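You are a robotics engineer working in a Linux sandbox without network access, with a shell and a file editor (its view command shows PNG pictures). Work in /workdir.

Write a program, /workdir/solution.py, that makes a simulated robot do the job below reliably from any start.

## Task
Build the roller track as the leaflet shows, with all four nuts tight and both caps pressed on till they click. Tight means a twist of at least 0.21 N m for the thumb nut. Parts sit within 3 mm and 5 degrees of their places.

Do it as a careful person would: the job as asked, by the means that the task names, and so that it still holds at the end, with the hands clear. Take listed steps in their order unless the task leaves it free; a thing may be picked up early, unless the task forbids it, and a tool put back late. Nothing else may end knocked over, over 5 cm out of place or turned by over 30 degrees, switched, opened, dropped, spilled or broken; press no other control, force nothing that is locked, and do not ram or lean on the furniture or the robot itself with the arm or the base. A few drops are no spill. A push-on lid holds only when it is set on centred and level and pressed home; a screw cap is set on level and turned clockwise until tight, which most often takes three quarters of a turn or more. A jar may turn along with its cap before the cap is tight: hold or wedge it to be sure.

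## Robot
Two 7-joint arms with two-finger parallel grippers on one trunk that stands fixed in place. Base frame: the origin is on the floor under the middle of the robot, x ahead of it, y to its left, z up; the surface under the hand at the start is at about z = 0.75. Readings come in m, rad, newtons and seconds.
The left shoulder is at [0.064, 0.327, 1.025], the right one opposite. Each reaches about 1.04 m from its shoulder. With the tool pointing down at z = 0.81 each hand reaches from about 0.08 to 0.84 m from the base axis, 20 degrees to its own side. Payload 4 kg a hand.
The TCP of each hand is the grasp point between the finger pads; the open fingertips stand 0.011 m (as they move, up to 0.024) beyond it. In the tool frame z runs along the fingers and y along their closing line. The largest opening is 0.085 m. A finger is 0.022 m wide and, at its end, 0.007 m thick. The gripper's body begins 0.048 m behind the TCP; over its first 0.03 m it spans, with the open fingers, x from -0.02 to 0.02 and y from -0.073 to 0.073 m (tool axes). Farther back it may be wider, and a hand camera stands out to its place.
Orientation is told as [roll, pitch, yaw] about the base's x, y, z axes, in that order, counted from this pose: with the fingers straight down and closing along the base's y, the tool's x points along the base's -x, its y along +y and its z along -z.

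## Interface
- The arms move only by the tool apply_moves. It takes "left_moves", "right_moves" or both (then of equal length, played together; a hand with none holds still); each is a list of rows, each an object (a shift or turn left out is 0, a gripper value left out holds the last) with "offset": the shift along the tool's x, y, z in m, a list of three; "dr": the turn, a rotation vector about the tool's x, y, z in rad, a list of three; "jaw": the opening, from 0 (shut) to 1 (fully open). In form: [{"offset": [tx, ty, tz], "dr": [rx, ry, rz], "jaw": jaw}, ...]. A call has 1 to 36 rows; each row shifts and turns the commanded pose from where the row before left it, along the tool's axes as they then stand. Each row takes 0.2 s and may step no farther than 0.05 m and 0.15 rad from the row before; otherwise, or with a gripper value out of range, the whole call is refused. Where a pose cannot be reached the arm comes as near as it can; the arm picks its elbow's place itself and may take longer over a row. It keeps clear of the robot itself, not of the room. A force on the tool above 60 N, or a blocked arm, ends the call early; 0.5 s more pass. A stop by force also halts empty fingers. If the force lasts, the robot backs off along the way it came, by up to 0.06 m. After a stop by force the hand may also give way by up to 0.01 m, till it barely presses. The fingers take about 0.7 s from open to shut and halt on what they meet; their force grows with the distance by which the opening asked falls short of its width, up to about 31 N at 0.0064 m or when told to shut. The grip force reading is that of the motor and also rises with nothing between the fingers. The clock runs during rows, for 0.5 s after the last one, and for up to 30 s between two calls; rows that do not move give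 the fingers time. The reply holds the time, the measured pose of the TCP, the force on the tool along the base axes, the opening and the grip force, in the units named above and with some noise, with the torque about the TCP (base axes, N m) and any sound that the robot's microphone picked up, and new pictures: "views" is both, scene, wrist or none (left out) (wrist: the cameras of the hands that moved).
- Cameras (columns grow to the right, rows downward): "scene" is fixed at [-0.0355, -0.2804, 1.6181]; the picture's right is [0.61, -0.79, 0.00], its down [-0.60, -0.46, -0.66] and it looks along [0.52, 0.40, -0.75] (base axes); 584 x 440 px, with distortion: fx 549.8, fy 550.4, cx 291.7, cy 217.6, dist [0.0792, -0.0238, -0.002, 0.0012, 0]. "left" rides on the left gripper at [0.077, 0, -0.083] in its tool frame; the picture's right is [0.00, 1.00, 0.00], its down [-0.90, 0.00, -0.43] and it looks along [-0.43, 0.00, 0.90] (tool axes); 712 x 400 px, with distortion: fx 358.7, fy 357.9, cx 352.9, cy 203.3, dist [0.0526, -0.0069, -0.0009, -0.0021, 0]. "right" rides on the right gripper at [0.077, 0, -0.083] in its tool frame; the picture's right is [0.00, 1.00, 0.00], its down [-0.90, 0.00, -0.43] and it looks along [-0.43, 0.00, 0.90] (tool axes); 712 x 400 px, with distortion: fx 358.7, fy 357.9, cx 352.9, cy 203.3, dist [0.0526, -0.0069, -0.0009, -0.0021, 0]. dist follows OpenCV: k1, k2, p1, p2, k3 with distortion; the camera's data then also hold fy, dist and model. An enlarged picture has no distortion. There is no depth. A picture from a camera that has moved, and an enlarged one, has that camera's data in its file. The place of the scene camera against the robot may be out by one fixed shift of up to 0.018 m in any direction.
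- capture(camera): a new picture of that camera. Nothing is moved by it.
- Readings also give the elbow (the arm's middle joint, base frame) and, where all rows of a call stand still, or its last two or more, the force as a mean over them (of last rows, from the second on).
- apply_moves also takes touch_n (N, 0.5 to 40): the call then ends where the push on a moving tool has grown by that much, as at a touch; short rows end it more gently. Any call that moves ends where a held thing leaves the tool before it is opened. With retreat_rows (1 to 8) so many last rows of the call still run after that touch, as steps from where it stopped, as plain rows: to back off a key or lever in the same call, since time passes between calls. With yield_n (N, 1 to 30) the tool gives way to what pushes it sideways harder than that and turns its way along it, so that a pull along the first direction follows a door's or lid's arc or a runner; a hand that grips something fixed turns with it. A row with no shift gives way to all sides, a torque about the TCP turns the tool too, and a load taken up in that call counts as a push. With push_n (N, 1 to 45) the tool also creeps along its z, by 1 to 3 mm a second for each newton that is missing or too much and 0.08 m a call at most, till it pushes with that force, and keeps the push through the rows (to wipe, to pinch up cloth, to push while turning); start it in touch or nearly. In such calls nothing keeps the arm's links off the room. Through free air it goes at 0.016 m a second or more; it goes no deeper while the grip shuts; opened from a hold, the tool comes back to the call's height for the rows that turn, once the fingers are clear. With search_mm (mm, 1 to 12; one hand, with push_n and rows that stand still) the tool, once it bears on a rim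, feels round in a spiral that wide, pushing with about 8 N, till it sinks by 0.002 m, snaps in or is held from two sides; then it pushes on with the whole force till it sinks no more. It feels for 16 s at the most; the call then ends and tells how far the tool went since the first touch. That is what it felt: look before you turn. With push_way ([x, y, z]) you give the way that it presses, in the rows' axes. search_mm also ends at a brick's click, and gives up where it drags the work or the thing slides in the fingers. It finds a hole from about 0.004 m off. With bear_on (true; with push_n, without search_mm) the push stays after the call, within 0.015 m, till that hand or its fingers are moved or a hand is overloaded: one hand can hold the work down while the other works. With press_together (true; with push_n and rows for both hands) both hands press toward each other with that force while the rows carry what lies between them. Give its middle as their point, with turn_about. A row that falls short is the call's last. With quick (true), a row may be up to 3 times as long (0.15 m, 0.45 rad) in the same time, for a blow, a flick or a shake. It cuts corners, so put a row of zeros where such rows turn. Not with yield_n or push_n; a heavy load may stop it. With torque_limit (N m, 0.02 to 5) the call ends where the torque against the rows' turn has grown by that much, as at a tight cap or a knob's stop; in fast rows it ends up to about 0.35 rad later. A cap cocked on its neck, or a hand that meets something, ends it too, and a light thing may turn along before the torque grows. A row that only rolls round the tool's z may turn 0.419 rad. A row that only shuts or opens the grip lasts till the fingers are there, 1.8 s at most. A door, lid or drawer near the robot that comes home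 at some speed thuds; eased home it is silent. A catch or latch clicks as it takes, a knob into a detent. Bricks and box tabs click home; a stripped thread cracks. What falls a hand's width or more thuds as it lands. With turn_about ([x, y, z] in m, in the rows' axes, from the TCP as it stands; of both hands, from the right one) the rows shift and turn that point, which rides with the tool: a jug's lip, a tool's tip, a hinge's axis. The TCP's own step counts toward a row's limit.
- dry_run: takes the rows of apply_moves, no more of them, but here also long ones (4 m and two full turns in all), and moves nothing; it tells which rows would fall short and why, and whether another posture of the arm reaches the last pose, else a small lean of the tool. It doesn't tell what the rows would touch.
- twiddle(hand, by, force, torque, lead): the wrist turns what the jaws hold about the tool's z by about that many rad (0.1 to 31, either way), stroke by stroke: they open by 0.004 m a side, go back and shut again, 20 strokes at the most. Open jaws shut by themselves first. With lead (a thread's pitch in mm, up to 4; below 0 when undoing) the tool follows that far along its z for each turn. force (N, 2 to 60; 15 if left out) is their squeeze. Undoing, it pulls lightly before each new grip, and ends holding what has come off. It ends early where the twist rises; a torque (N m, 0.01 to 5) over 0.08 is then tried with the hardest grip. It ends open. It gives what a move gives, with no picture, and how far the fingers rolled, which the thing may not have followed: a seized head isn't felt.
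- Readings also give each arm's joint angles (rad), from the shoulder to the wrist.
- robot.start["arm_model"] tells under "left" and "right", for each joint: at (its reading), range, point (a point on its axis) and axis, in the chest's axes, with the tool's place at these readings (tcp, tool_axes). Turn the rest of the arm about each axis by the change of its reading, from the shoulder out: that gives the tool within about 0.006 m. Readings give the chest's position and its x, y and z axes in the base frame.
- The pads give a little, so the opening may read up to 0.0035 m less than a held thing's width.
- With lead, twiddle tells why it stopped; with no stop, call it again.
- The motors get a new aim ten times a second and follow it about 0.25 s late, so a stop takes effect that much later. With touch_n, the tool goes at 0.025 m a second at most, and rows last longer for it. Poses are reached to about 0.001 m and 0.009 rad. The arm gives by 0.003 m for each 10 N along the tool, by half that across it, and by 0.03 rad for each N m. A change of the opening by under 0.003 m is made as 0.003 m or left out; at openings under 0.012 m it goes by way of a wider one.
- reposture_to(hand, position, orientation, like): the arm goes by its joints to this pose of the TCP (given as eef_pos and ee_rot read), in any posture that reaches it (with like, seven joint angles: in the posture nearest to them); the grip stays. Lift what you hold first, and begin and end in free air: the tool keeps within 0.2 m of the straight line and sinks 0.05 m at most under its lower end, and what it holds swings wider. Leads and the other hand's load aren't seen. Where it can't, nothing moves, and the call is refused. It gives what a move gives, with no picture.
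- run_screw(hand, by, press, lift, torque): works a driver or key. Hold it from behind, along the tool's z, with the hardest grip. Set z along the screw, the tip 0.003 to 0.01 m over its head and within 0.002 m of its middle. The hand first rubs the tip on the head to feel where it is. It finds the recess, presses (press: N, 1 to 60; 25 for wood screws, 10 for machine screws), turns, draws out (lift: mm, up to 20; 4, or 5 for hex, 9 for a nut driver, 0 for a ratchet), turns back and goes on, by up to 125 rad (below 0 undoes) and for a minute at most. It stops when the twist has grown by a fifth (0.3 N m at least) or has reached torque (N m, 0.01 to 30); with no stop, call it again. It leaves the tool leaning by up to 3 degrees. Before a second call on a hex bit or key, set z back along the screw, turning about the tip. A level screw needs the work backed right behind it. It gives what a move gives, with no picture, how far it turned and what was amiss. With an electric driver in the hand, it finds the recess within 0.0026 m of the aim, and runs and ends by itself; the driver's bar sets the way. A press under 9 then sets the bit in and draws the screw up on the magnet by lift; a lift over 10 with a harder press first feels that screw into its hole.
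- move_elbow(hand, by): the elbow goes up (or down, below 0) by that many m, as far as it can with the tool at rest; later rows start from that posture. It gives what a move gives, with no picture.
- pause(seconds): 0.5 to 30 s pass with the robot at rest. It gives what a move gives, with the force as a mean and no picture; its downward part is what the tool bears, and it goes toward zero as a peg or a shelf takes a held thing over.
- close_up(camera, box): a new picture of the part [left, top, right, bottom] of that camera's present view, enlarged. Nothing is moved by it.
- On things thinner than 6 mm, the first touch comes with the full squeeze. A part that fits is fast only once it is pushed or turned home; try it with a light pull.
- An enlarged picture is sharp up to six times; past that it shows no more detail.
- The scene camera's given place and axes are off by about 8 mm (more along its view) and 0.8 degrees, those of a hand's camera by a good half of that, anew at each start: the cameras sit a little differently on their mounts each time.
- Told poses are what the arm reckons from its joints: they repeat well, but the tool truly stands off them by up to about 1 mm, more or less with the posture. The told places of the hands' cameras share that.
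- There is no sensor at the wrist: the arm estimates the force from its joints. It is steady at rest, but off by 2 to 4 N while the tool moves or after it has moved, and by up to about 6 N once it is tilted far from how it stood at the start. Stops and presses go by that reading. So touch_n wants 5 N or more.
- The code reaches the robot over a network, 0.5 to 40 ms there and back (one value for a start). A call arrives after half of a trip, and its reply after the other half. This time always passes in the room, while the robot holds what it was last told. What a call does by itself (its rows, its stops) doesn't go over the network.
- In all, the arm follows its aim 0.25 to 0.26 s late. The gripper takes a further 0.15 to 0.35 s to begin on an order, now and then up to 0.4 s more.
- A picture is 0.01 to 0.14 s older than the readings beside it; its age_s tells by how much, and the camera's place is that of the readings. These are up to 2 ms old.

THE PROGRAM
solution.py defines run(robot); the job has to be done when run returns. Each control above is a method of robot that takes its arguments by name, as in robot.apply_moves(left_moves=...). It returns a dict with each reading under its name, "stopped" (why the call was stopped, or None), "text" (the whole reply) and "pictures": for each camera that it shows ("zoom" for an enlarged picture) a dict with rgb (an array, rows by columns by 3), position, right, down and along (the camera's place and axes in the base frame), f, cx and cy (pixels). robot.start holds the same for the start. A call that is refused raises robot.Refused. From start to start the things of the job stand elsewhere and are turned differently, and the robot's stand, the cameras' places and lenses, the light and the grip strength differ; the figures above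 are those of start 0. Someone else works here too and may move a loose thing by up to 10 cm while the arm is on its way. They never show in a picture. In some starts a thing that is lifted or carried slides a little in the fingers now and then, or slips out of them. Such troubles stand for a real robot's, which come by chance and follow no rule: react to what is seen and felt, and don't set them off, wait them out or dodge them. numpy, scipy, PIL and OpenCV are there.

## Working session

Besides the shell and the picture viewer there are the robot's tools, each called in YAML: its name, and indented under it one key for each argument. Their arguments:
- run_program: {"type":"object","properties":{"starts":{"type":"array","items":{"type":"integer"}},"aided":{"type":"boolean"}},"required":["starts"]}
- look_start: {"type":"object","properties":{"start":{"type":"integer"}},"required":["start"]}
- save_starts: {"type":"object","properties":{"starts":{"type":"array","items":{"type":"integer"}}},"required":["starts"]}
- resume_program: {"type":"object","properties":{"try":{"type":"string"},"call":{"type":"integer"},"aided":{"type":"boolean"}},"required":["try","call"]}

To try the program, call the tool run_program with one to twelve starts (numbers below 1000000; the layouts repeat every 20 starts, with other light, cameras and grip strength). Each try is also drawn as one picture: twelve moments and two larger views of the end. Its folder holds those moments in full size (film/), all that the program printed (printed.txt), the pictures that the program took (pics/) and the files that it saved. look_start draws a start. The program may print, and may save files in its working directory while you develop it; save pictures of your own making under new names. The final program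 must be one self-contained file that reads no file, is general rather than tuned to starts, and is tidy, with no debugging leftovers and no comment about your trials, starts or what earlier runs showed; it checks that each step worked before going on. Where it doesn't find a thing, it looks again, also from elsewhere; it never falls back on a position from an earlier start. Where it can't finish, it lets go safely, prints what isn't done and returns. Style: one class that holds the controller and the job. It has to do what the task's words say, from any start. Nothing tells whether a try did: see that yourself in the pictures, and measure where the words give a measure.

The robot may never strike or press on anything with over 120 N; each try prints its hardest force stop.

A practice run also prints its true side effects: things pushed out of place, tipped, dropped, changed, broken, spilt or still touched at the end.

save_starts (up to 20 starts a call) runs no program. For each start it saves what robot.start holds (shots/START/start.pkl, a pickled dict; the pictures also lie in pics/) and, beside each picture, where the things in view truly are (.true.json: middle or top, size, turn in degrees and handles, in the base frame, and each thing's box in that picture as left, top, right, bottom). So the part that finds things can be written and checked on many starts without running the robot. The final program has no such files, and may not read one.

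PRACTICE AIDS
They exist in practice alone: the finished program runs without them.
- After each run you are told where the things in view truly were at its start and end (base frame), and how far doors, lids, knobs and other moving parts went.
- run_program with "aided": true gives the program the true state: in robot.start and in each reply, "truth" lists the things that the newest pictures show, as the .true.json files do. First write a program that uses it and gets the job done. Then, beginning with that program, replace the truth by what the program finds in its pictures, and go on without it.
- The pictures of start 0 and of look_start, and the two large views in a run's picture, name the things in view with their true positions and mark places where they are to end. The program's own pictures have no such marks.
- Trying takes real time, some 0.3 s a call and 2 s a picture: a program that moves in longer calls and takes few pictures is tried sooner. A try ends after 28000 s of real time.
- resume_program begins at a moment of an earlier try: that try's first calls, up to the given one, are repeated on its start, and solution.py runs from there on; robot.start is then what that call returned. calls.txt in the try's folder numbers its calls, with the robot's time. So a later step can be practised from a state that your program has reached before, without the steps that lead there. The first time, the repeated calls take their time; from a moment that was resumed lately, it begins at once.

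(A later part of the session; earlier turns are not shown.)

```bash
cd /workdir && cat src/d_world.py src/c_motion.py
```

```text
    # ------------------------------------------------------------ knowing where things are

    def known(self):
        return [self.frame] + self.parts if self.frame else []

    def seated(self, kind=None):
        return [part for part in self.parts if part.seat is not None and (kind is None or part.kind is kind)]

    def loose(self, kind=None):
        return [part for part in self.parts if part.seat is None and (kind is None or part.kind is kind)]

    def survey(self):
        """Looks over the table with both hands, each time from other places, and finds the frame and the parts."""
        self.overview = []
        ahead = (0, -0.06, 0.04)[self.surveys % 3]
        self.surveys += 1
        for hand in SIDE:
            self.park(hand)
        for hand in ('right', 'left'):
            for x, y, yaw in LOOKOUTS:
                spot = tool_pose((x + ahead, y * SIDE[hand], TABLE + 0.29), yaw * SIDE[hand])
                self.travel(hand, self.within_reach(hand, spot), jaw=FULL_OPENING)
                self.overview.append(self.look(hand))
            if hand not in self.calibrated:
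                self.balance(hand, self.overview[-len(LOOKOUTS):])
                self.find_frame()
                self.calibrate(hand)
        self.find_frame()
        self.back_edge = max(self.back_edge, self.frame.pose[0, 3] + 0.11)
        self.take_stock()

    def take_stock(self):
        """Finds out from the overview which parts are seated and where the others lie."""
        last_seen, self.parts = self.loose(), []
        for _ in range(2):    # the second time round, it is known which loose parts may hide seated ones
            self.review_seats()
            for kind in LEAFLET_ORDER:
                self.find_loose(kind, [part.pose for part in last_seen if part.kind is kind])
            if len(self.seated()) == len(self.put_in):
                break

    def review_seats(self):
        """Forgets the loose parts, and those of the uppermost kind that the overview does not show in their seats."""
        uppermost = max((ORDER_OF[part.kind.name] for part in self.put_in.values()), default=0)
        seats = [self.frame.pose @ part.seat for part in self.put_in.values()]
        self.parts = [part for part in self.loose() if all(norm((part.pose - seat)[:3, 3]) > 0.012 for seat in seats)]
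        for part in sorted(self.put_in.values(), key=lambda each: ORDER_OF[each.kind.name]):
            part.pose = self.frame.pose @ part.seat
            part.views = self.best_views(part.pose[:3, 3])
            fastened = part.home or part.turned > 3
            if fastened or ORDER_OF[part.kind.name] < uppermost or self.sits(part, part.seat):
                self.parts.append(part)
        self.parts = self.seated()

    def sits(self, part, seat):
        """Whether its views show a part in a seat."""
        where = self.frame.pose @ seat
        fit = self.fit(part.kind, where, part.views, [0.002] * 3 + [0.03] * 3, 0.004, self.solids_near(part))
        error = inv(where) @ fit.pose
        return fit.support > 0.45 and norm(error[:3, 3]) < 0.0035 and norm(turn_of(error)) < 0.06

    def loaded_frame(self):
        """The frame's shape, with what hides its outline: the parts seated on it and the shade under its rollers."""
        load = [faces_at(part.seat, each) + (0, 0, 0, 0.002) for part in self.seated() for each in part.kind.pieces]
        load += [faces_at(pose(part.seat[:3, 3] * Y), SHADE) for part in self.seated(ROLLER)]
        return Record(**{**vars(FRAME), 'pieces': FRAME.pieces + [Record(faces=faces, paint=None) for faces in load]})

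    def find_frame(self):
        paints = ['blue'] + [kind.paint for kind in (RAIL, STOP) if self.seated(kind)]
        guesses = [nudged(guess, (self.surface - guess[2, 3]) * UP, turn * UP) for turn in (0, np.pi)
                   for guess in self.candidates(FRAME, self.overview, self.surface + 0.04, paints)[:2]]
        spread = [0.02, 0.02, 1e-5 if self.calibrated else 0.01, 1e-5, 1e-5, 0.1]
        fits = [self.fit(self.loaded_frame(), guess, self.overview, spread, 0.015)
                for guess in guesses + ([self.frame.pose] if self.frame else [])]
        if not fits or max(fit.support for fit in fits) < 0.2:
            raise RuntimeError('the frame is not in sight')
        self.move_frame(max(fits, key=lambda fit: fit.evidence).pose)

    def move_frame(self, where):
        self.frame = self.frame or Record(kind=FRAME)
        self.frame.pose = pose((*where[:2, 3], self.surface), np.arctan2(where[1, 0], where[0, 0]) * UP)
        for part in self.seated():
            part.pose = self.frame.pose @ part.seat

    def calibrate(self, hand):
        """Finds how a camera sits on its hand, from views of the frame from several sides."""
        side, middle = SIDE[hand], self.frame.pose[:3, 3] + 0.03 * UP
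        bearing = self.posture(hand, tool_pose(middle, 0)).bearing
        views = [view for view in self.overview if view.hand == hand]
        for twist, lean in ((0.8, (0, 0)), (1.6, (-0.5, 0)), (2.4, (0, 0.45)), (3.9, (0, 0))):
            tool = tool_pose(middle, bearing + twist * side)
            tool = tool @ pose(turn=(lean[1] * side, lean[0], 0))
            camera = tool @ self.on_tool[hand]
            aim = camera[:3, 3] + 0.27 * unit(camera[:3, 2] - 0.15 * camera[:3, 1])
            self.travel(hand, self.within_reach(hand, nudged(tool, middle - aim)))
            views.append(self.look(hand))
        for twist in (1.5 * np.pi, 0.5 * np.pi):
            self.travel(hand, self.within_reach(hand, tool_pose(middle + 0.09 * UP, bearing + twist)))
            views.append(self.look(hand))
        if not self.calibrated:
            self.feel_surface(hand)
        self.match_camera(hand, views)

    def feel_surface(self, hand):
        """Finds the height of the surface by touching it, straight below the hand, with the closed fingertips."""
        start = self.tool(hand)
        on_table = raised(start, TABLE + tip_length(0) - start[2, 3])
        self.set_jaws(hand, 0)
        self.glide(hand, raised(on_table, 0.035))
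        self.move(hand, raised(on_table, -0.015), step=0.005, touch_n=7)
        self.push(hand, 8)
        height = self.tool(hand)[2, 3] - tip_length(0)
        self.glide(hand, start, step=0.03)
        if abs(height - TABLE) > 0.02:
            raise RuntimeError('the surface inside the frame could not be felt')
        self.surface = height
        self.move_frame(self.frame.pose)

    def match_camera(self, hand, views):
        """Fits the frame, with its pegs at either end, together with the place of a camera on its hand."""
        matches, spread = [], [0.02, 0.02, 1e-5, 0.001, 0.001, 0.1]
        for turn in (0, np.pi):
            where, self.mount[hand] = nudged(self.frame.pose, turn=turn * UP), np.eye(4)
            for reach in (0.015, 0.008, 0.003):
                fit = self.fit(FRAME, where, views, spread, reach, tune=True)
                where = fit.pose
            matches.append((fit, self.mount[hand]))
        fit, self.mount[hand] = max(matches, key=lambda match: match[0].evidence)
        if fit.support < 0.6:
            self.mount[hand] = np.eye(4)
            raise RuntimeError(f'the {hand} camera could not be matched to the frame')
        self.move_frame(fit.pose)
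        self.calibrated.add(hand)

    def track_frame(self, view):
        """Follows shifts of the frame, which stands loose; the larger a shift, the more has to speak for it."""
        screens = [faces_at(part.pose, each) for part in self.loose() for each in part.kind.pieces]
        if self.held:
            screens += [faces_at(view.tool @ self.held.grip, each) for each in self.held.part.kind.pieces]
        fits = [self.fit(self.loaded_frame(), self.frame.pose, [view], [far / 2, far / 2, 1e-5, 1e-5, 1e-5, 2 * far],
                         far, screens) for far in (0.001, 0.004, 0.015)]
        best = np.argmax([fit.evidence - doubt for fit, doubt in zip(fits, (0, 8, 20))])
        if fits[best].support > (0.55, 0.55, 0.75)[best]:
            self.move_frame(fits[best].pose)
        elif all(fit.support < 0.25 and fit.evidence < -25 for fit in fits):
            raise RuntimeError('the frame is not where it was')

    def find_loose(self, kind, last_seen):
        """Adds the parts of a kind that show best in the overview: on the table, on the work or where last seen."""
        missing, found = len(kind.seats) - len(self.seated(kind)), []
        if not missing:
            return
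        low, high = [self.candidates(kind, self.overview, self.surface + kind.rests[0][2, 3] + lift, [kind.paint])
                     for lift in (0, 0.045)]
        for guess in low + [each for each in high if self.over_frame(each[:3, 3])] + last_seen:
            part = Record(kind=kind, pose=guess, seat=None, home=False, turned=0.0, views=self.best_views(guess[:3, 3]))
            if not self.out_of_question(part):
                part.score = np.sort([0.2, *self.identify(part).scores])[-2:].mean()    # glare may spoil some views
                found.append(part)
        for part in sorted(found, key=lambda each: 0.1 * self.doubts(each) - each.score):
            if missing and part.score > 0.44 and not self.out_of_question(part):
                self.parts.append(part)
                missing -= 1

    def doubts(self, part):
        """How often a close look has failed to show a part at this place."""
        return sum(norm(spot - part.pose[:3, 3]) < 0.02 for spot in self.misses)

    def over_frame(self, point):
        return np.all(abs(placed(inv(self.frame.pose), point)[:2]) < np.array(FRAME.plan_size) / 2 + 0.02)

    def best_views(self, point):
        """The views of the overview that show a point largest, past the fingers."""
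        shown = []
        for view in self.overview:
            camera = self.camera(view)
            pixel, _ = project(view, camera, point)
            spans = [span(faces, camera[:3, 3], point - camera[:3, 3], 0.003) for faces in view.fingers]
            if inside(view, pixel, 15) and all(enter > leave for enter, leave in spans):
                shown.append((norm(point - camera[:3, 3]), len(shown), view))
        return [view for _, _, view in sorted(shown)[:4]]

    def out_of_question(self, part):
        """Whether a place is off the table's height, beyond the rollers' rack, or filled by something that is known."""
        middle = part.pose[:3, 3]
        _, along, height = placed(inv(self.frame.pose), middle)
        return not part.views or not -0.008 < height < 0.11 or along > 0.43 or any(
            np.all(faces[:, :3] @ middle - faces[:, 3] < 0.003) for faces in self.solids_near(part))

    def identify(self, part):
        """Works out from its views where a loose part is and how it lies, preferring the plainest way that fits."""
        kind, screens = part.kind, self.solids_near(part)
        long = kind.plan_size[0] > 0.1
        shift = [0.01, 0.01, 0.004 if kind is ROLLER or len(part.views) < 2 else 0.01]

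        def fit(guess, tilt, reach=0.004):
            return self.fit(kind, guess, part.views, shift + [tilt, tilt, 0.2], reach, screens)

        def better(best, others, margin):
            other = max(others, key=lambda each: each.evidence, default=best)
            return other if other.evidence > best.evidence + margin * (abs(best.evidence) + 25) else best

        first = fit(part.pose, 0.03, 0.012 if long else 0.006)
        lengthwise = first.pose[:3, 2 if kind.round else 0]
        there = pose(first.pose[:3, 3], np.arctan2(lengthwise[1], lengthwise[0]) * UP)
        plainest = kind.rests[2 if kind is CAP and self.shows_bore(part.views, first.pose) else 0]
        best = fit(there @ pose(turn=turn_of(plainest)), 1e-5)
        doubtful = best.support < 0.75
        for rest in kind.rests[1:]:
            headed = abs(rest[2, 0]) < 0.5 if long else abs(rest[2, 2]) > 0.99
            guesses = there @ spins(1 if headed else 8) @ pose(turn=turn_of(rest)) if headed or doubtful else ()
            best = better(best, [fit(guess, 1e-5) for guess in guesses], 0.08)
        best = better(best, [fit(each.pose, 0.1 if long else 0.3) for each in (first, best)], 0.12)
        part.pose = self.unspun(best.pose) if kind.round else best.pose
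        return best

    def shows_bore(self, views, cap):
        """Whether the top of a standing cap is dark in the middle, as it is with the mouth up."""
        rings = cap[:3, 3] + np.array([ring(radius, 0.006) for radius in (0.002, 0.006)])
        shades = [sample(view.rgb, project(view, self.camera(view), rings)[0]).mean((1, 2)) for view in views]
        return any(middle < 0.65 * border for middle, border in shades)

    @staticmethod
    def unspun(where):
        """The pose of a round part, turned about its axis so that its y is level."""
        tilt, heading = np.arccos(np.clip(where[2, 2], -1, 1)), np.arctan2(where[1, 2], where[0, 2])
        return pose(where[:3, 3], heading * UP) @ pose(turn=tilt * Y)

    # ------------------------------------------------------------ moving

    def call(self, control, **arguments):
        reply = getattr(self.robot, control)(**arguments)
        if 'left_eef_pos' in reply:
            self.state = reply
        self.clicks += 'snap' in reply['text']
        return reply

    def tool(self, hand):
        turn = Rotation.from_euler('xyz', self.state[hand + '_ee_rot']).as_rotvec()
        return pose(self.state[hand + '_eef_pos'], turn) @ FINGERS_DOWN

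    def opening(self, hand):
        return self.state[hand + '_width']

    def posture(self, hand, tools):
        """How an arm stands at tool poses, elbow up: its bearing and reach, and its wrist's twist, bend and droop."""
        along = tools[..., :3, 2]
        way = tools[..., :3, 3] - self.hand_length * along - self.shoulder[hand]
        stretch = norm(way, axis=-1, keepdims=True)
        cosine = np.clip((self.forearm ** 2 + stretch ** 2 - self.upper_arm ** 2) / (2 * self.forearm * stretch), -1, 1)
        level = unit(np.cross(UP, way))
        forearm = cosine * unit(way) + np.sqrt(1 - cosine ** 2) * np.cross(level, unit(way))
        twist = np.arctan2(-dot(forearm, tools[..., :3, 1]), -dot(forearm, tools[..., :3, 0])) % (2 * np.pi)
        return Record(bearing=np.arctan2(way[..., 1], way[..., 0]), way=way, forearm=forearm, twist=twist,
                      bend=np.arccos(np.clip(dot(forearm, along), -1, 1)), droop=dot(np.cross(level, forearm), along))

    def strain(self, hand, tools, lift=0.0):
        """How awkward tool poses are for an arm; infinite where it cannot take them and rise from them by `lift`."""
        arm = self.posture(hand, tools)
        spare = self.upper_arm + self.forearm - 0.008 - norm(arm.way + lift * UP, axis=-1)
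        lean, twist = np.arccos(np.clip(-tools[..., 2, 2], -1, 1)), abs(arm.twist - np.pi)
        cost = 3 * lean ** 2 + 0.6 * ramp(spare, 0.04, 0) ** 2 + ramp(twist, 1.8, 2.7) ** 2 + 0.03 * twist
        past_middle = -SIDE[hand] * (self.shoulder[hand][1] + arm.way[..., 1])
        possible = ((spare > 0) & (norm(arm.way[..., :2], axis=-1) > 0.24) & (past_middle < 0.28) & (twist < 2.7)
                    & (arm.bend > 0.4) & (arm.bend < 1.9) & (arm.droop > -0.1) & (lean < 1.14))
        return np.where(possible, cost, np.inf)

    def within_reach(self, hand, tool):
        """A tool pose, turned toward the line of the forearm and drawn toward the shoulder as far as needed."""
        arm = self.posture(hand, tool)
        tool = nudged(tool, turn=max(0, arm.bend - 1.92) * unit(np.cross(tool[:3, 2], arm.forearm)))
        way = self.posture(hand, tool).way
        level = np.sqrt((self.upper_arm + self.forearm - 0.015) ** 2 - way[2] ** 2)
        return nudged(tool, -unit(way * [1, 1, 0]) * max(0, norm(way[:2]) - level))

    def move(self, hand, *targets, step=0.045, jaw=None, **options):
        """Takes the tool through poses in straight lines, and says why if it was stopped."""
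        now, rows = self.tool(hand), []
        twist = np.pi - SIDE[hand] * self.state[hand + '_joint angles'][6]
        here = np.hstack([now[:3, 3], *yaw_and_lean(now, self.posture(hand, now).bearing + twist)])
        for target in targets:
            arm = self.posture(hand, target)
            there = np.hstack([target[:3, 3], *yaw_and_lean(target, arm.bearing + arm.twist)])
            change = there - here
            count = int(max(norm(change[:3]) / step, (abs(change[3]) + norm(change[4:])) / 0.14)) + 1
            for each in np.linspace(here, there, count + 1)[1:]:
                then = tool_pose(each[:3], each[3], each[4:])
                rows.append({'offset': (inv(now) @ then)[:3, 3].tolist(), 'dr': turn_of(inv(now) @ then).tolist()})
                now = then
            here = there
        if jaw is not None:
            rows[0]['jaw'] = min(jaw / FULL_OPENING, 1.0)
        self.parked.discard(hand)
        for first in range(0, len(rows), 36):
            stopped = self.call('apply_moves', **{hand + '_moves': rows[first:first + 36]}, **options)['stopped']
            if stopped:
                return stopped
        return None

    def glide(self, hand, *targets, **options):
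        """A move through free air, which has to arrive."""
        stopped = self.move(hand, *targets, **options)
        error = inv(self.tool(hand)) @ targets[-1]
        if stopped or norm(error[:3, 3]) > 0.008 or norm(turn_of(error)) > 0.05:
            raise RuntimeError(f'the {hand} hand did not get where it was going ({stopped})')

    def ceiling(self):
        """The height at which the empty hand passes over all that is known."""
        tops = [placed(part.pose, part.kind.corners)[:, 2].max() for part in self.parts]
        return HEADROOM + max([self.surface + FRAME.corners[:, 2].max(), *tops])

    def travel(self, hand, target, jaw=None):
        """Goes to a pose by way of a height that clears the work, with the other arm out of the way."""
        for other in SIDE.keys() - {hand}:
            self.park(other)
        now = self.tool(hand)
        error = inv(now) @ target
        if norm((target - now)[:2, 3]) < 0.015 and norm(turn_of(error)) < 0.15:
            return self.glide(hand, target, jaw=jaw)
        ceiling = self.ceiling()
        if self.held:
            ceiling += max(0, -min(placed(each @ self.held.grip, self.held.part.kind.corners)[:, 2].min() - each[2, 3]
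                                   for each in (now, target)) - 0.04)
        over = [self.within_reach(hand, raised(each, ceiling - each[2, 3])) if each[2, 3] < ceiling - 0.005 else each
                for each in (now, target)]
        self.glide(hand, *(over[1:] if over[0] is now else over), jaw=jaw)
        if over[1] is not target:
            self.glide(hand, target, step=0.03)

    def push(self, hand, force, shift=(0, 0, 0), **options):
        """Presses straight down with a force, after a shift of the arm's aim, and gives the reply's text."""
        offset, way = (np.array([shift, -UP]) @ self.tool(hand)[:3, :3]).tolist()
        rows = [{'offset': offset}] + [{}] * 7
        return self.call('apply_moves', **{hand + '_moves': rows}, push_n=force, push_way=way, **options)['text']

    def set_jaws(self, hand, opening):
        self.call('apply_moves', **{hand + '_moves': [{'jaw': min(opening / FULL_OPENING, 1.0)}]})

    def park(self, hand):
        """Takes an arm to its own side and gives it the posture that the plans count on."""
        if hand in self.parked:
            return
        now = self.tool(hand)
        if now[2, 3] < self.ceiling() + 0.06:
            self.move(hand, self.within_reach(hand, raised(now, self.ceiling() + 0.07 - now[2, 3])))
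        self.call('reposture_to', hand=hand, position=[0.34, 0.48 * SIDE[hand], TABLE + 0.28],
                  orientation=[0, 0, QUARTER * SIDE[hand]], like=ELBOW_UP)
        self.parked.add(hand)

    def look(self, hand, part=None):
        """A view from a hand's camera, enlarged round a part if one is given."""
        if part is None:
            return self.make_view(hand, self.call('capture', camera=hand)['pictures'][hand])
        wide = self.first_view[hand]
        camera = self.tool(hand) @ self.on_tool[hand] @ self.mount[hand]
        pixels, depth = project(wide, camera, placed(part.pose, part.kind.corners))
        size, margin = np.array(wide.rgb.shape[1::-1]), 0.014 * wide.focal[0] / np.median(depth)
        low, high = np.clip([pixels.min(0) - margin, pixels.max(0) + margin], 0, size)
        half = size * np.clip(np.max((high - low) / size), 0.25, 1) / 2
        middle = np.clip((low + high) / 2, half, size - half)
        box = [int(each) for each in (*(middle - half), *(middle + half))]
        return self.make_view(hand, self.call('close_up', camera=hand, box=box)['pictures']['zoom'])
```

```bash
cd /workdir && cat src/b_vision.py; cat build.sh dev/wrap.py dev/caps.py dev/off.py dev/sub.py dev/evc.sh; cat /tmp/v1.py
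```

```text
    # ------------------------------------------------------------ measuring in pictures

    def make_view(self, hand, picture):
        axes = np.column_stack([picture[name] for name in ('right', 'down', 'along')])
        told, tool = pose(picture['position'], turn_of(axes)), self.tool(hand)
        return Record(hand=hand, told=told, tool=tool, lens=picture.get('dist', np.zeros(5)),
                      rgb=cv2.GaussianBlur(np.asarray(picture['rgb'], np.float32), (0, 0), 0.7),
                      focal=np.array([picture['f'], picture.get('fy', picture['f'])]),
                      middle=np.array([picture['cx'], picture['cy']]),
                      fingers=[faces_at(tool, each) for each in finger_blocks(self.opening(hand))])

    def camera(self, view):
        return view.told @ self.mount[view.hand]

    def balance(self, hand, views):
        """Scales a camera's colours by the wood, which fills most of its pictures."""
        rgb = np.vstack([view.rgb[:240:4, ::4].reshape(-1, 3) for view in views])
        wood = rgb[(rgb[:, 0] > 1.1 * rgb[:, 2]) & (rgb[:, 0] < 2 * rgb[:, 2])]
        self.gain[hand] = (np.array([1.1, 1, 0.8]) / np.median(wood, axis=0)).astype(np.float32)

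    def solids_near(self, part):
        """The faces of the other known things that may hide a part."""
        return [faces_at(other.pose, each) for other in self.known() if other is not part
                for each in other.kind.pieces
                if norm(placed(other.pose, each.corners.mean(0)) - part.pose[:3, 3]) < 0.25]

    def trace(self, kind, where, view, reach, screens):
        """Looks for the outline of a part within `reach` of where it should show.

        Gives, for each point of it that should be in sight: its place, the outward direction across the line of
        sight, the size of a pixel there, how far out the edge lies (nan if none), and how like the paint it is beyond.
        """
        camera = self.camera(view)
        eye, found = camera[:3, 3], []
        for paint, edges in kind.outline.items():
            points, (ways, lefts, rights) = placed(where, edges[:, 0]), edges[:, 1:].swapaxes(0, 1) @ where[:3, :3].T
            sight = points - eye
            facing = -dot(unit(sight), np.array([lefts, rights]))
            side = 1 * (facing[0] > 0) - 1 * (facing[1] > 0)
            side[(facing.max(0) < GLANCING) & (dot(lefts, rights) < 0.5)] = 0
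            pixels, depth = project(view, camera, points)
            crosswise = norm(np.cross(unit(sight), ways), axis=1) > 0.2
            keep = np.flatnonzero((side != 0) & inside(view, pixels, 5) & crosswise)
            for each in kind.pieces:
                enter, leave = span(faces_at(where, each), eye, sight[keep], -0.0002)
                keep = keep[(enter > leave) | ((enter > 0.999) & (paint != each.paint))]
            for faces in view.fingers + screens:
                enter, leave = span(faces, eye, sight[keep], 0.0005)
                keep = keep[(enter > leave) | (enter > 0.99)]
            if len(keep):
                outward = unit(np.cross(sight[keep], ways[keep])) * side[keep, None]
                pixel = depth[keep] / view.focal[0]
                offset, beyond = self.edge_offsets(view, paint, points[keep], ways[keep], outward, pixel, reach)
                found.append(np.column_stack([points[keep], outward, pixel, offset, beyond]))
        return np.vstack(found) if found else np.zeros((0, 9))

    def edge_offsets(self, view, paint, points, ways, outward, pixel, reach):
        """Where, along short lines across an outline, the paint gives way, and how like it their outer ends are."""
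        reach = np.maximum(reach, 2.5 * pixel)
        step = np.maximum(0.5 * pixel, reach / 24)
        half, gap = int(np.median(reach / step)) + 1, max(2, int(np.median(2 * pixel / step)))
        marks = np.arange(-half - gap, half + gap + 1)
        lines = points[:, None] + (step[:, None] * marks)[..., None] * outward[:, None]
        spread = ways * np.maximum(1.3 * pixel, 0.0003)[:, None]
        camera = self.camera(view)
        rgb = np.mean([sample(view.rgb, project(view, camera, lines + k * spread[:, None])[0]) for k in (-1, 0, 1)], 0)
        rgb *= self.gain[view.hand]
        like = likeness(rgb, paint)
        drop = like[:, :-2 * gap] - like[:, 2 * gap:]
        drop = np.clip(abs(drop) if paint == 'rim' else drop, 0, 1)
        change = (rgb[:, 2:] - rgb[:, :-2])[:, gap - 1:len(marks) - gap - 1]
        if paint in ('blue', 'yellow', 'red'):
            tone = unit(np.sum(rgb * like[..., None] ** 4, axis=1, keepdims=True))
            change = change - 0.85 * tone * dot(change, tone)[..., None]    # mere shading makes no outline
        change = norm(change, axis=2)
        marks = marks[gap:-gap]
        best = np.argmax(drop * np.sqrt(change) * (1 - 0.4 * (marks / half) ** 2), axis=1)
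        rows = np.arange(len(best))
        peak = change * (abs(marks - marks[best, None]) <= gap)
        peak = np.clip(peak - 0.7 * peak.max(1, keepdims=True), 0, None) + 1e-12
        offset = step * (peak @ marks) / peak.sum(1)
        offset[(drop[rows, best] <= 0.2) | (abs(offset) >= reach)] = np.nan
        return offset, like[:, -1] * (paint not in ('rim', 'band'))

    def fit(self, kind, start, views, spread, reach, screens=(), axes=np.eye(3), slide=(0, 0, 0), tune=False):
        """The pose near `start` at which a part's outline matches the views best.

        `spread` tells how far (3 shifts, 3 turns, along `axes`) it may be from `start`; the search begins `slide`
        away. With `tune`, the camera's place on the hand is fitted too. The outline may show a little swollen or
        shrunk. `support` is the share of the outline in sight that was found; `scores` tells it view by view, less the
        share that has more of the paint outside (which for a rail may be the other rail, and is just left out);
        `evidence` counts the points found against those missed.
        """
        spread = np.r_[spread, np.array([6e-3] * 3 + [0.012] * 3) * (1 if tune else 1e-6), 0.5]
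        basis = block_diag(np.kron(np.eye(4), axes), 1)
        stiffness = basis @ np.diag(spread ** -2.0) @ basis.T
        where, total = nudged(start, slide), np.r_[slide, np.zeros(10)]
        for reach in [*np.geomspace(reach, 0.001, 2 + int(2.5 * np.log(reach / 0.001))), 0.001]:
            traces = [self.trace(kind, where, view, reach, list(screens)) for view in views]
            slopes, offsets, weights = [], [], []
            for view, trace in zip(views, traces):
                trace, camera = trace[np.isfinite(trace[:, 7])], self.camera(view)
                points, outward, pixel = trace[:, :3], trace[:, 3:6], trace[:, 6]
                slopes.append(np.column_stack([
                    outward, np.cross(points - where[:3, 3], outward), -outward @ camera[:3, :3],
                    np.cross(camera[:3, 3] - points, outward) @ camera[:3, :3], pixel]))
                offsets.append(trace[:, 7] - total[12] * pixel)
                weights.append(1 / (1.5 * pixel + 0.0002) ** 2 / (1 + len(trace) / 100))
            slopes, offsets, weights = np.vstack(slopes), np.concatenate(offsets), np.concatenate(weights)
            change = np.zeros(13)
            for scale in (1, 0.5, 0.3, 0.25, 0.25):
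                weighted = slopes.T * weights / (1 + ((offsets - slopes @ change) / (scale * reach + 0.0003)) ** 2)
                change = np.linalg.solve(weighted @ slopes + stiffness, weighted @ offsets - stiffness @ total)
            total += change
            where = nudged(where, change[:3], change[3:6])
            if tune:
                self.mount[views[0].hand] = self.mount[views[0].hand] @ pose(change[6:9], change[9:12])
        misfits = [np.nan_to_num(trace[:, 7], nan=1) / (0.0004 + trace[:, 6]) for trace in traces]
        found = np.array([np.exp(-0.5 * misfit ** 2).sum() for misfit in misfits])
        spilt, sought = np.array([(trace[:, 8].sum(), len(trace)) for trace in traces]).T
        scores = found / (sought - spilt + 8) if kind is RAIL else (found - spilt) / (sought + 8)
        return Record(pose=where, support=found.sum() / (sought.sum() + 4), evidence=np.sum(found - sought / 2),
                      scores=scores)

    def top_view(self, views, height, pictures):
        """The mean of pictures, as seen on a level plane from above."""
        points = np.dstack([self.grid, np.full(self.grid.shape[:2], height)])
        total, count = 0, 0
        for view, picture in zip(views, pictures):
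            camera = self.camera(view)
            clear = np.ones(view.rgb.shape[:2], np.float32)
            for each in finger_blocks(FULL_OPENING):
                corners = project(view, camera, placed(view.tool, each.corners))[0]
                cv2.fillConvexPoly(clear, cv2.convexHull(np.clip(corners, -2000, 2000).astype(np.int32)), 0)
            pixels, _ = project(view, camera, points)
            steep = unit(camera[:3, 3] - points)[..., 2]
            weight = sample(cv2.erode(clear, np.ones((15, 15))), pixels) * inside(view, pixels)
            weight = weight * steep ** 6 * (steep > 0.6)
            total, count = total + sample(picture, pixels) * weight, count + weight
        return (total / (count + 1e-6)).astype(np.float32)

    def candidates(self, kind, views, height, paints):
        """Poses, likeliest first, at which a patch of a part's colour and size shows on a level plane."""
        masks = [np.max([likeness(view.rgb * self.gain[view.hand], paint) for paint in paints], 0) ** 2
                 for view in views]
        top = self.top_view(views, height, masks)
        length, width = kind.plan_size
        cells = int((np.hypot(length, width) / 2 + 0.012) / CELL)
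        offsets = CELL * np.dstack(np.mgrid[-cells:cells + 1, -cells:cells + 1])
        yaws = np.arange(0, np.pi, np.pi / 48) if length != width else np.zeros(1)
        scores = []
        for yaw in yaws:
            along, across = np.moveaxis(abs(offsets @ pose(turn=yaw * UP)[:2, :2]), -1, 0)
            if length == width:
                out = np.hypot(along, across) - length / 2
            else:
                out = np.maximum(along - length / 2, across - width / 2)
            body = (out < 0) & (out > -0.022)
            beside = ~body & (out < 0.012) & (out > -0.04)
            scores.append(cv2.filter2D(top, -1, (body / body.sum() - beside / beside.sum()).astype(np.float32)))
        score, found = np.max(scores, 0), []
        while score.max() > 0.25 and len(found) < 14:
            cell = np.unravel_index(np.argmax(score), score.shape)
            yaw = yaws[np.argmax([each[cell] for each in scores])]
            found.append(nudged(pose((*self.grid[cell], height), turn_of(kind.rests[0])), turn=yaw * UP))
            along, across = np.moveaxis(abs((self.grid - self.grid[cell]) @ pose(turn=yaw * UP)[:2, :2]), -1, 0)
            score[(along < 0.6 * length + 0.005) & (across < 0.6 * width + 0.005)] = 0
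        return found
#!/bin/bash
# usage: build.sh [extra dev files]  -> solution.py
cd /workdir; cat src/a_geometry.py src/b0_head.py src/b_vision.py src/c_motion.py src/d_world.py src/e_plan.py src/f_job.py "$@" > solution.py; python3 -c "import ast;ast.parse(open('solution.py').read())"; wc -l solution.py


# ======================= development wrapper (not part of the final program)
import pickle, time, traceback
np.set_printoptions(precision=4, suppress=True, linewidth=200)
NAMES = {'frame': 'track frame', 'roller': 'steel roller', 'cap': 'peg cap'}
class Dev(RollerTrack):
    def __init__(s, robot):
        s.log = open('log.pkl', 'wb'); s.n = 0; s.f = open('trace.txt', 'w', buffering=1); s.truth = robot.start.get('truth'); s.t0 = time.time()
        super().__init__(robot)
    def p(s, *a): print(f'#{s.n} t{s.state["time"]:.0f}', *a, file=s.f)
    def call(s, control, **k):
        s.n += 1; r = super().call(control, **k)
        if r.get('truth'): s.truth = r['truth']
        if r.get('pictures'):
            pickle.dump({**{a: b for a, b in s.state.items() if a not in ('pictures', 'arm_model')}, 'truth': r.get('truth'), 'pictures': r['pictures'], 'call': control, 'args': k, 'n': s.n, 'world': s.world()}, s.log); s.log.flush()
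        else:
            h = 'right' if control == 'pause' else k.get('hand') or [a for a in SIDE if a + '_moves' in k][0]; L = s.state
            extra = ' | '.join(l for l in r['text'].split('\n') if not l.startswith(('left_', 'right_', 'time', 'chest')) and 'joints allow' not in l)
            s.p('   ', control[:5], h[0], np.array(L[h + '_eef_pos']), np.round(L[h + '_ee_rot'], 2), 'F', L[h + '_force'], 'Mz', L[h + '_moment'][2], 'w', L[h + '_width'], 'q', np.round(L[h + '_joint angles'], 1), extra[:260])
        return r
    def world(s):
        return dict(frame=s.frame and s.frame.pose.copy(), mount={h: m.copy() for h, m in s.mount.items()}, gain=dict(s.gain), surface=s.surface,
                    parts=[(p.kind.name, p.pose.copy(), p.seat) for p in s.parts], held=s.held and (s.held.part.kind.name, s.held.hand, s.held.grip.copy()))
    def err(s, kind, T):
        ts = [t for t in s.truth or [] if t['name'] == NAMES.get(kind.name, kind.name)]
        if not ts: return ''
        c = T[:3, 3] + (0.0395 * UP if kind is FRAME else 0); t = min(ts, key=lambda t: norm(np.array(t['centre']) - c))
        return f'err {np.round((c - t["centre"]) * 1e3, 1)} true yaw {t["yaw"]} tilt {t["tilt"]}'
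    def desc(s, kind, T): return f'{kind.name} {T[:3, 3]} z{np.round(T[:3, 2], 2)} x{np.round(T[:2, 0], 3)} {s.err(kind, T)}'
    def fit(s, *a, **k):
        s.prevfit = getattr(s, 'lastfit', None); s.lastfit = super().fit(*a, **k); s.fits.append(s.lastfit); return s.lastfit
    def calibrate(s, h):
        super().calibrate(h); s.p('calib', h, np.round(s.mount[h][:3, 3] * 1e3, 1), np.round(turn_of(s.mount[h]) * 1e3, 1), 'sup %.2f' % max(s.lastfit.support, 0), s.desc(FRAME, s.frame.pose))
    def survey(s):
        s.insurvey = True
        try: super().survey()
        finally: s.insurvey = False
        s.p('survey', s.desc(FRAME, s.frame.pose), [(k.name[:5], [round(float(p.score), 2) for p in s.parts if p.kind is k and p.seat is None]) for k in LEAFLET_ORDER])
    def identify(s, part):
        r = super().identify(part)
        if not s.insurvey: s.p('identify', 'sup %.2f' % r.support, r.scores.round(2), s.desc(part.kind, part.pose))
        return r
    def report(s, t): s.p('TROUBLE', t); super().report(t)
    insurvey = False; fits = []
    def track_frame(s, view, *a):
        b = s.frame.pose.copy(); s.fits = []; super().track_frame(view, *a)
        s.p('track', 'sup %.2f' % max(f.support for f in s.fits), np.round((s.frame.pose - b)[:3, 3] * 1e3, 1), 'yaw %.1f' % (turn_of(s.frame.pose)[2] * 1e3), s.err(FRAME, s.frame.pose))
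    def plan(s, part, *a, **k):
        t = time.time(); r = super().plan(part, *a, **k)
        s.p('plan', part.kind.name, k, '%.1fs' % (time.time() - t), r and (r.hand, round(float(r.cost), 2), 'pick', np.round(np.degrees(np.hstack(yaw_and_lean(r.tool, 0))[:3])), 'place', np.round(np.degrees(np.hstack(yaw_and_lean(r.goal @ inv(r.grip), 0))[:3])), 'grip', np.round(r.grip[:3, 3] * 1e3, 1), r.room)); return r
    def plan_drag(s, part):
        r = super().plan_drag(part); s.p('plandrag', part.kind.name, r.hand, (r.goal - part.pose)[:3, 3], 'yaw %.0f' % np.degrees(yaw_and_lean(r.tool, 0)[0]), (r.tool - part.pose)[:3, 3]); return r
    def measure_in_hand(s):
        b = s.held.grip.copy(); s.fits = []
        try: super().measure_in_hand()
        finally:
            g = s.held.grip; s.p('inhand', 'sup', np.round([f.support for f in s.fits], 2), np.round((g - b)[:3, 3] * 1e3, 1), np.round(turn_of(g @ inv(b)) * 1e3), s.desc(s.held.part.kind, s.tool(s.held.hand) @ g))
    def sits(s, part, seat):
        r = None
        try: r = super().sits(part, seat); return r
        finally: s.p('review' if s.insurvey else 'confirm', r, 'sup %.2f' % s.lastfit.support, np.round((s.lastfit.pose - s.frame.pose @ seat)[:3, 3] * 1e3, 1), s.desc(part.kind, s.lastfit.pose))
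def run(robot):
    d = Dev(robot)
    try: d.run()
    except Exception: print(traceback.format_exc()[-700:]); d.p(traceback.format_exc())
    finally: print('sim', d.state['time'], 'real', round(time.time() - d.t0), 'calls', d.n)

import os
START = int(os.getcwd().split('start')[-1].split('_')[0]) if 'start' in os.getcwd() else -1
RNG = np.random.default_rng(START + 11)
KINDS = [CAP] if START % 20 == 19 else [NUT, CAP]
class Dev(Dev):
    count = None
    def open_seats(s, kind):
        if not any(kind is k for k in KINDS): return []
        return super().open_seats(kind) if kind is CAP or not s.seated(NUT) else []
    def screw_down(s, nut): nut.home = True
    def insert(s, seat):
        plan = s.held; h = plan.hand; k = plan.part.kind.name; s.count = s.count or {}
        if START % 20 == 19 or s.count.get(k, 0) >= 2:
            if plan.part.kind is NUT: seat[2, 3] = 0.068
            return super().insert(seat)
        s.count[k] = s.count.get(k, 0) + 1
        t = s.tool(h); lean = RNG.uniform(.7, 1.05)
        s.move(h, raised(t, RNG.uniform(.04, .07)))
        t = s.tool(h); out = unit((t[:3, 3] - s.shoulder[h]) * [1, 1, 0])
        s.move(h, nudged(t, turn=-lean * np.cross(UP, out)))
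        s.set_jaws(h, s.opening(h) + .015); s.set_jaws(h, 0)
        raise RuntimeError(f'INJECTED drop of {k}')
    def report(s, t):
        s.p('TROUBLE', t)
        if 'INJECTED' not in str(t): print(f'{s.state["time"]:.0f} {t}'[:70])
    def survey(s):
        super().survey()
        s.p('loose', [(p.kind.name[-4:], p.pose[:3, 3].round(3).tolist(), p.pose[2, 2].round(2).tolist()) for p in s.loose() if p.kind.home and p.pose[2, 2] < .95])
PATIENCE = 9
# offline harness with the real class: exec(open('/workdir/dev/off.py').read())
import itertools,sys,pickle,time,json,os,glob; sys.path.insert(0,'/workdir/dev')
from mont import mont
_p=sorted(glob.glob('/workdir/src/*.py'))
exec(''.join(open(f).read() for f in _p)+open('/workdir/dev/wrap.py').read())
def entries(run):
    f=open(f'/workdir/runs/{run}/log.pkl','rb')
    while True:
        try: e=pickle.load(f)
        except EOFError: return
        yield from e if isinstance(e,list) else [e]
def restore(d,v):
    w=v.state['world']; d.state=v.state; d.mount=w['mount']; d.gain=w['gain']; d.surface=w['surface']; K={k.name:k for k in LEAFLET_ORDER}
    d.calibrated=set(SIDE); d.frame=Record(kind=FRAME,pose=w['frame']); d.parts=[Record(kind=K[n],pose=p,seat=s,home=False,turned=0,views=[]) for n,p,s in w['parts']]
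    h=w['held']; d.held=h and Record(hand=h[1],grip=h[2].copy(),width=K[h[0]].widths[0],part=Record(kind=K[h[0]])); d.truth=v.truth or d.truth
def offline(run):
    s=int(run.split('start')[1].split('_')[0]); st=pickle.load(open(f'/workdir/shots/{s%20}/start.pkl','rb'))
    cwd=os.getcwd(); os.chdir('/tmp'); d=Dev(Record(start=st)); os.chdir(cwd); d.f=sys.stdout
    d.things=json.load(open(f'/workdir/shots/{s%20}/pics/000_scene.true.json'))['things']; d.truth=d.things
    out=[]
    for e in entries(run):
        for k,p in e['pictures'].items():
            h=e['args'].get('camera',k)
            if h=='scene': continue
            d.state=e; w=d.make_view(h,p); w.truth=e.get('truth'); w.zoom=k=='zoom'; w.opening=e[h+'_width']; w.n=e['n']; w.state=e; out.append(w)
    return d,out
def draw(v,view,items,gain=None,reach=.001,fingers=False,screens=[]):
    gain=gain or 130/np.median(view.rgb)
    im=np.clip(view.rgb[...,::-1]*gain,0,255).astype('uint8').copy(); cam=v.camera(view)
    for kind,T in items:
        t=v.trace(kind,T,view,reach,screens)
        for r in t:
            u=project(view,cam,r[:3])[0]; ok=abs(r[7])<.0004+r[6]
            cv2.circle(im,(int(u[0]*8),int(u[1]*8)),8,(0,255,0) if ok else (0,0,255),-1,cv2.LINE_AA,3)
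    if fingers:
        for b in finger_blocks(view.opening):
            c=project(view,cam,placed(view.tool,b.corners))[0]; cv2.polylines(im,[cv2.convexHull(np.clip(c,-2000,2000).astype('i4'))],True,(255,0,255),1)
    return im
def prep(r):
    d,V=offline(r); p=d.p; d.p=lambda *a:None; V0=[v for v in V if not v.zoom]
    m=[i for i,v in enumerate(V0) if v.hand!=V0[0].hand][0]
    for W in (V0[:m],V0[m:2*m]):
        h=W[0].hand; d.balance(h,W[:4]); d.overview=W[:4]; d.find_frame(); d.match_camera(h,W)
    d.overview=V0[:4]+V0[m:m+4]; d.find_frame(); d.p=p; return d,V,{v.n:v for v in V}
def truth(v,kind,near):
    ts=[t for t in v.truth if t['name']==NAMES.get(kind.name,kind.name)]; return min(ts,key=lambda t:norm(np.array(t['centre'])-near))
def crop(d,v,items,point,half,size=420,pts=None):
    im=draw(d,v,[]); cam=d.camera(v); u,z=project(v,cam,point); h=int(half*v.focal[0]/z); s=size/(2*h)
    c=cv2.resize(cv2.getRectSubPix(im,(2*h,2*h),(float(u[0]),float(u[1]))),(size,size),interpolation=cv2.INTER_CUBIC)
    for k,T in items:
        for t in d.trace(k,T,v,.001,[]):
            w=(project(v,cam,t[:3])[0]-u+h)*s; cv2.circle(c,(int(w[0]),int(w[1])),2,(0,255,0) if abs(t[7])<.0004 else (0,0,255),-1)
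    return c
def survey_views(V,n,k=8):
    """The 8 overview views of the survey that ended at call n."""
    W=[v for v in V if not v.zoom and v.n<=n and v.tool[2,3]>1.02 and abs(v.tool[2,2])>.995]
    return W[-k:]
def topimg(d,views,h=None,box=(.25,.95,-.55,.5),scale=3):
    h=d.surface if h is None else h
    im=np.dstack([d.top_view(views,h,[v.rgb[...,k]*d.gain[v.hand][k] for v in views]) for k in (2,1,0)])
    i0,i1=[int((x-.2)/CELL) for x in box[:2]]; j0,j1=[int((y+.66)/CELL) for y in box[2:]]
    im=np.clip(im[i0:i1,j0:j1][::-1,::-1]*150,0,255).astype('uint8'); return cv2.resize(im,None,fx=scale,fy=scale,interpolation=cv2.INTER_CUBIC)
def load(run,*ranges):
    global entries
    e0=entries; entries=lambda r:(e for e in itertools.takewhile(lambda e:e['n']<=max(hi for lo,hi in ranges),e0(r)) if any(lo<=e['n']<=hi for lo,hi in ranges))
    try: return offline(run)
    finally: entries=e0
def sub(p,*pairs):
    p='/workdir/'+p; s=open(p).read()
    for a,b in pairs:
        assert a in s,(p,a); s=s.replace(a,b)
    open(p,'w').write(s)
def redef(p,name,new):
    """replace method/function `name` (up to next def/decorator/section at the same indent) by new text"""
    import re
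    p='/workdir/'+p; s=open(p).read()
    m=re.search(r'^( *)(@staticmethod\n *)?def '+name+r'\(',s,re.M); ind=m.group(1)
    e=re.search(r'^\n+(?=%s(def |@|# ---)|\S)'%ind,s[m.end():],re.M); end=m.end()+e.start() if e else len(s)
    open(p,'w').write(s[:m.start()]+new.strip('\n')+'\n'+s[end:])
#!/bin/bash
# condensed events: evc.sh RUN [from] [to]
grep -v '^#[0-9]* t[0-9]*     ' /workdir/runs/$1/trace.txt | grep -E "identify|TROUBLE|loose|inhand|confirm|plandrag|plan [a-z ]* (\{\}|\{'final': False, 'slant.*\}) [0-9.]*s \(" | sed -E "s/\{'final.*\}/aside/; s/np.float64//g; s/array//g; s/ x\[.*//; s/  */ /g; s/'//g; s/[()]//g; s/ [0-9.]+s / /" | awk -v a=${2:-0} -v b=${3:-99999} '{n=substr($1,2)+0} n>=a && n<=b' | uniq | cut -c1-150
exec(open('/workdir/dev/off.py').read())
def Tp(p,z): return pose(p,righting(unit(np.array(z,float))))
ims=[]
for run,n,p,z in [('026_start1007',325,[0.4212,-0.4428,0.7608],[.71,-.17,.68]),('026_start1007',333,[0.5547,-0.1291,0.8572],[0,0,1]),('026_start1000',214,[0.6563,0.087,0.7562],[0,0,1]),('026_start1000',248,[0.6563,0.087,0.7562],[0,0,1]),
  ('026_start1018',264,[0.4377,-0.3927,0.7572],[1,0,0]),('026_start1002',278,[0.7698,-0.3269,0.7665],[-.51,-.86,0]),('026_start1039',124,[0.6078,-0.2492,0.7656],[-1,0,0]),('026_start1007',306,[0.5159,-0.2556,0.7659],[0,0,1]),
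  ('026_start1007',266,[0.6604,-0.4086,0.7584],[.94,.35,0]),('026_start1002',260,[0.784,-0.3307,0.7679],[.87,.49,0]),('026_start1039',85,[0.5948,-0.3511,0.7578],[0,.001,-1]),('026_start1039',101,[0.5982,-0.254,0.7678],[-.5,-.86,0])]:
    d,V=load(run,(n,n)); v=V[-1]; restore(d,v); ims.append(crop(d,v,[(CAP,Tp(p,z))],np.array(p),.02,330))
mont(ims,4,'/tmp/a.png')
```

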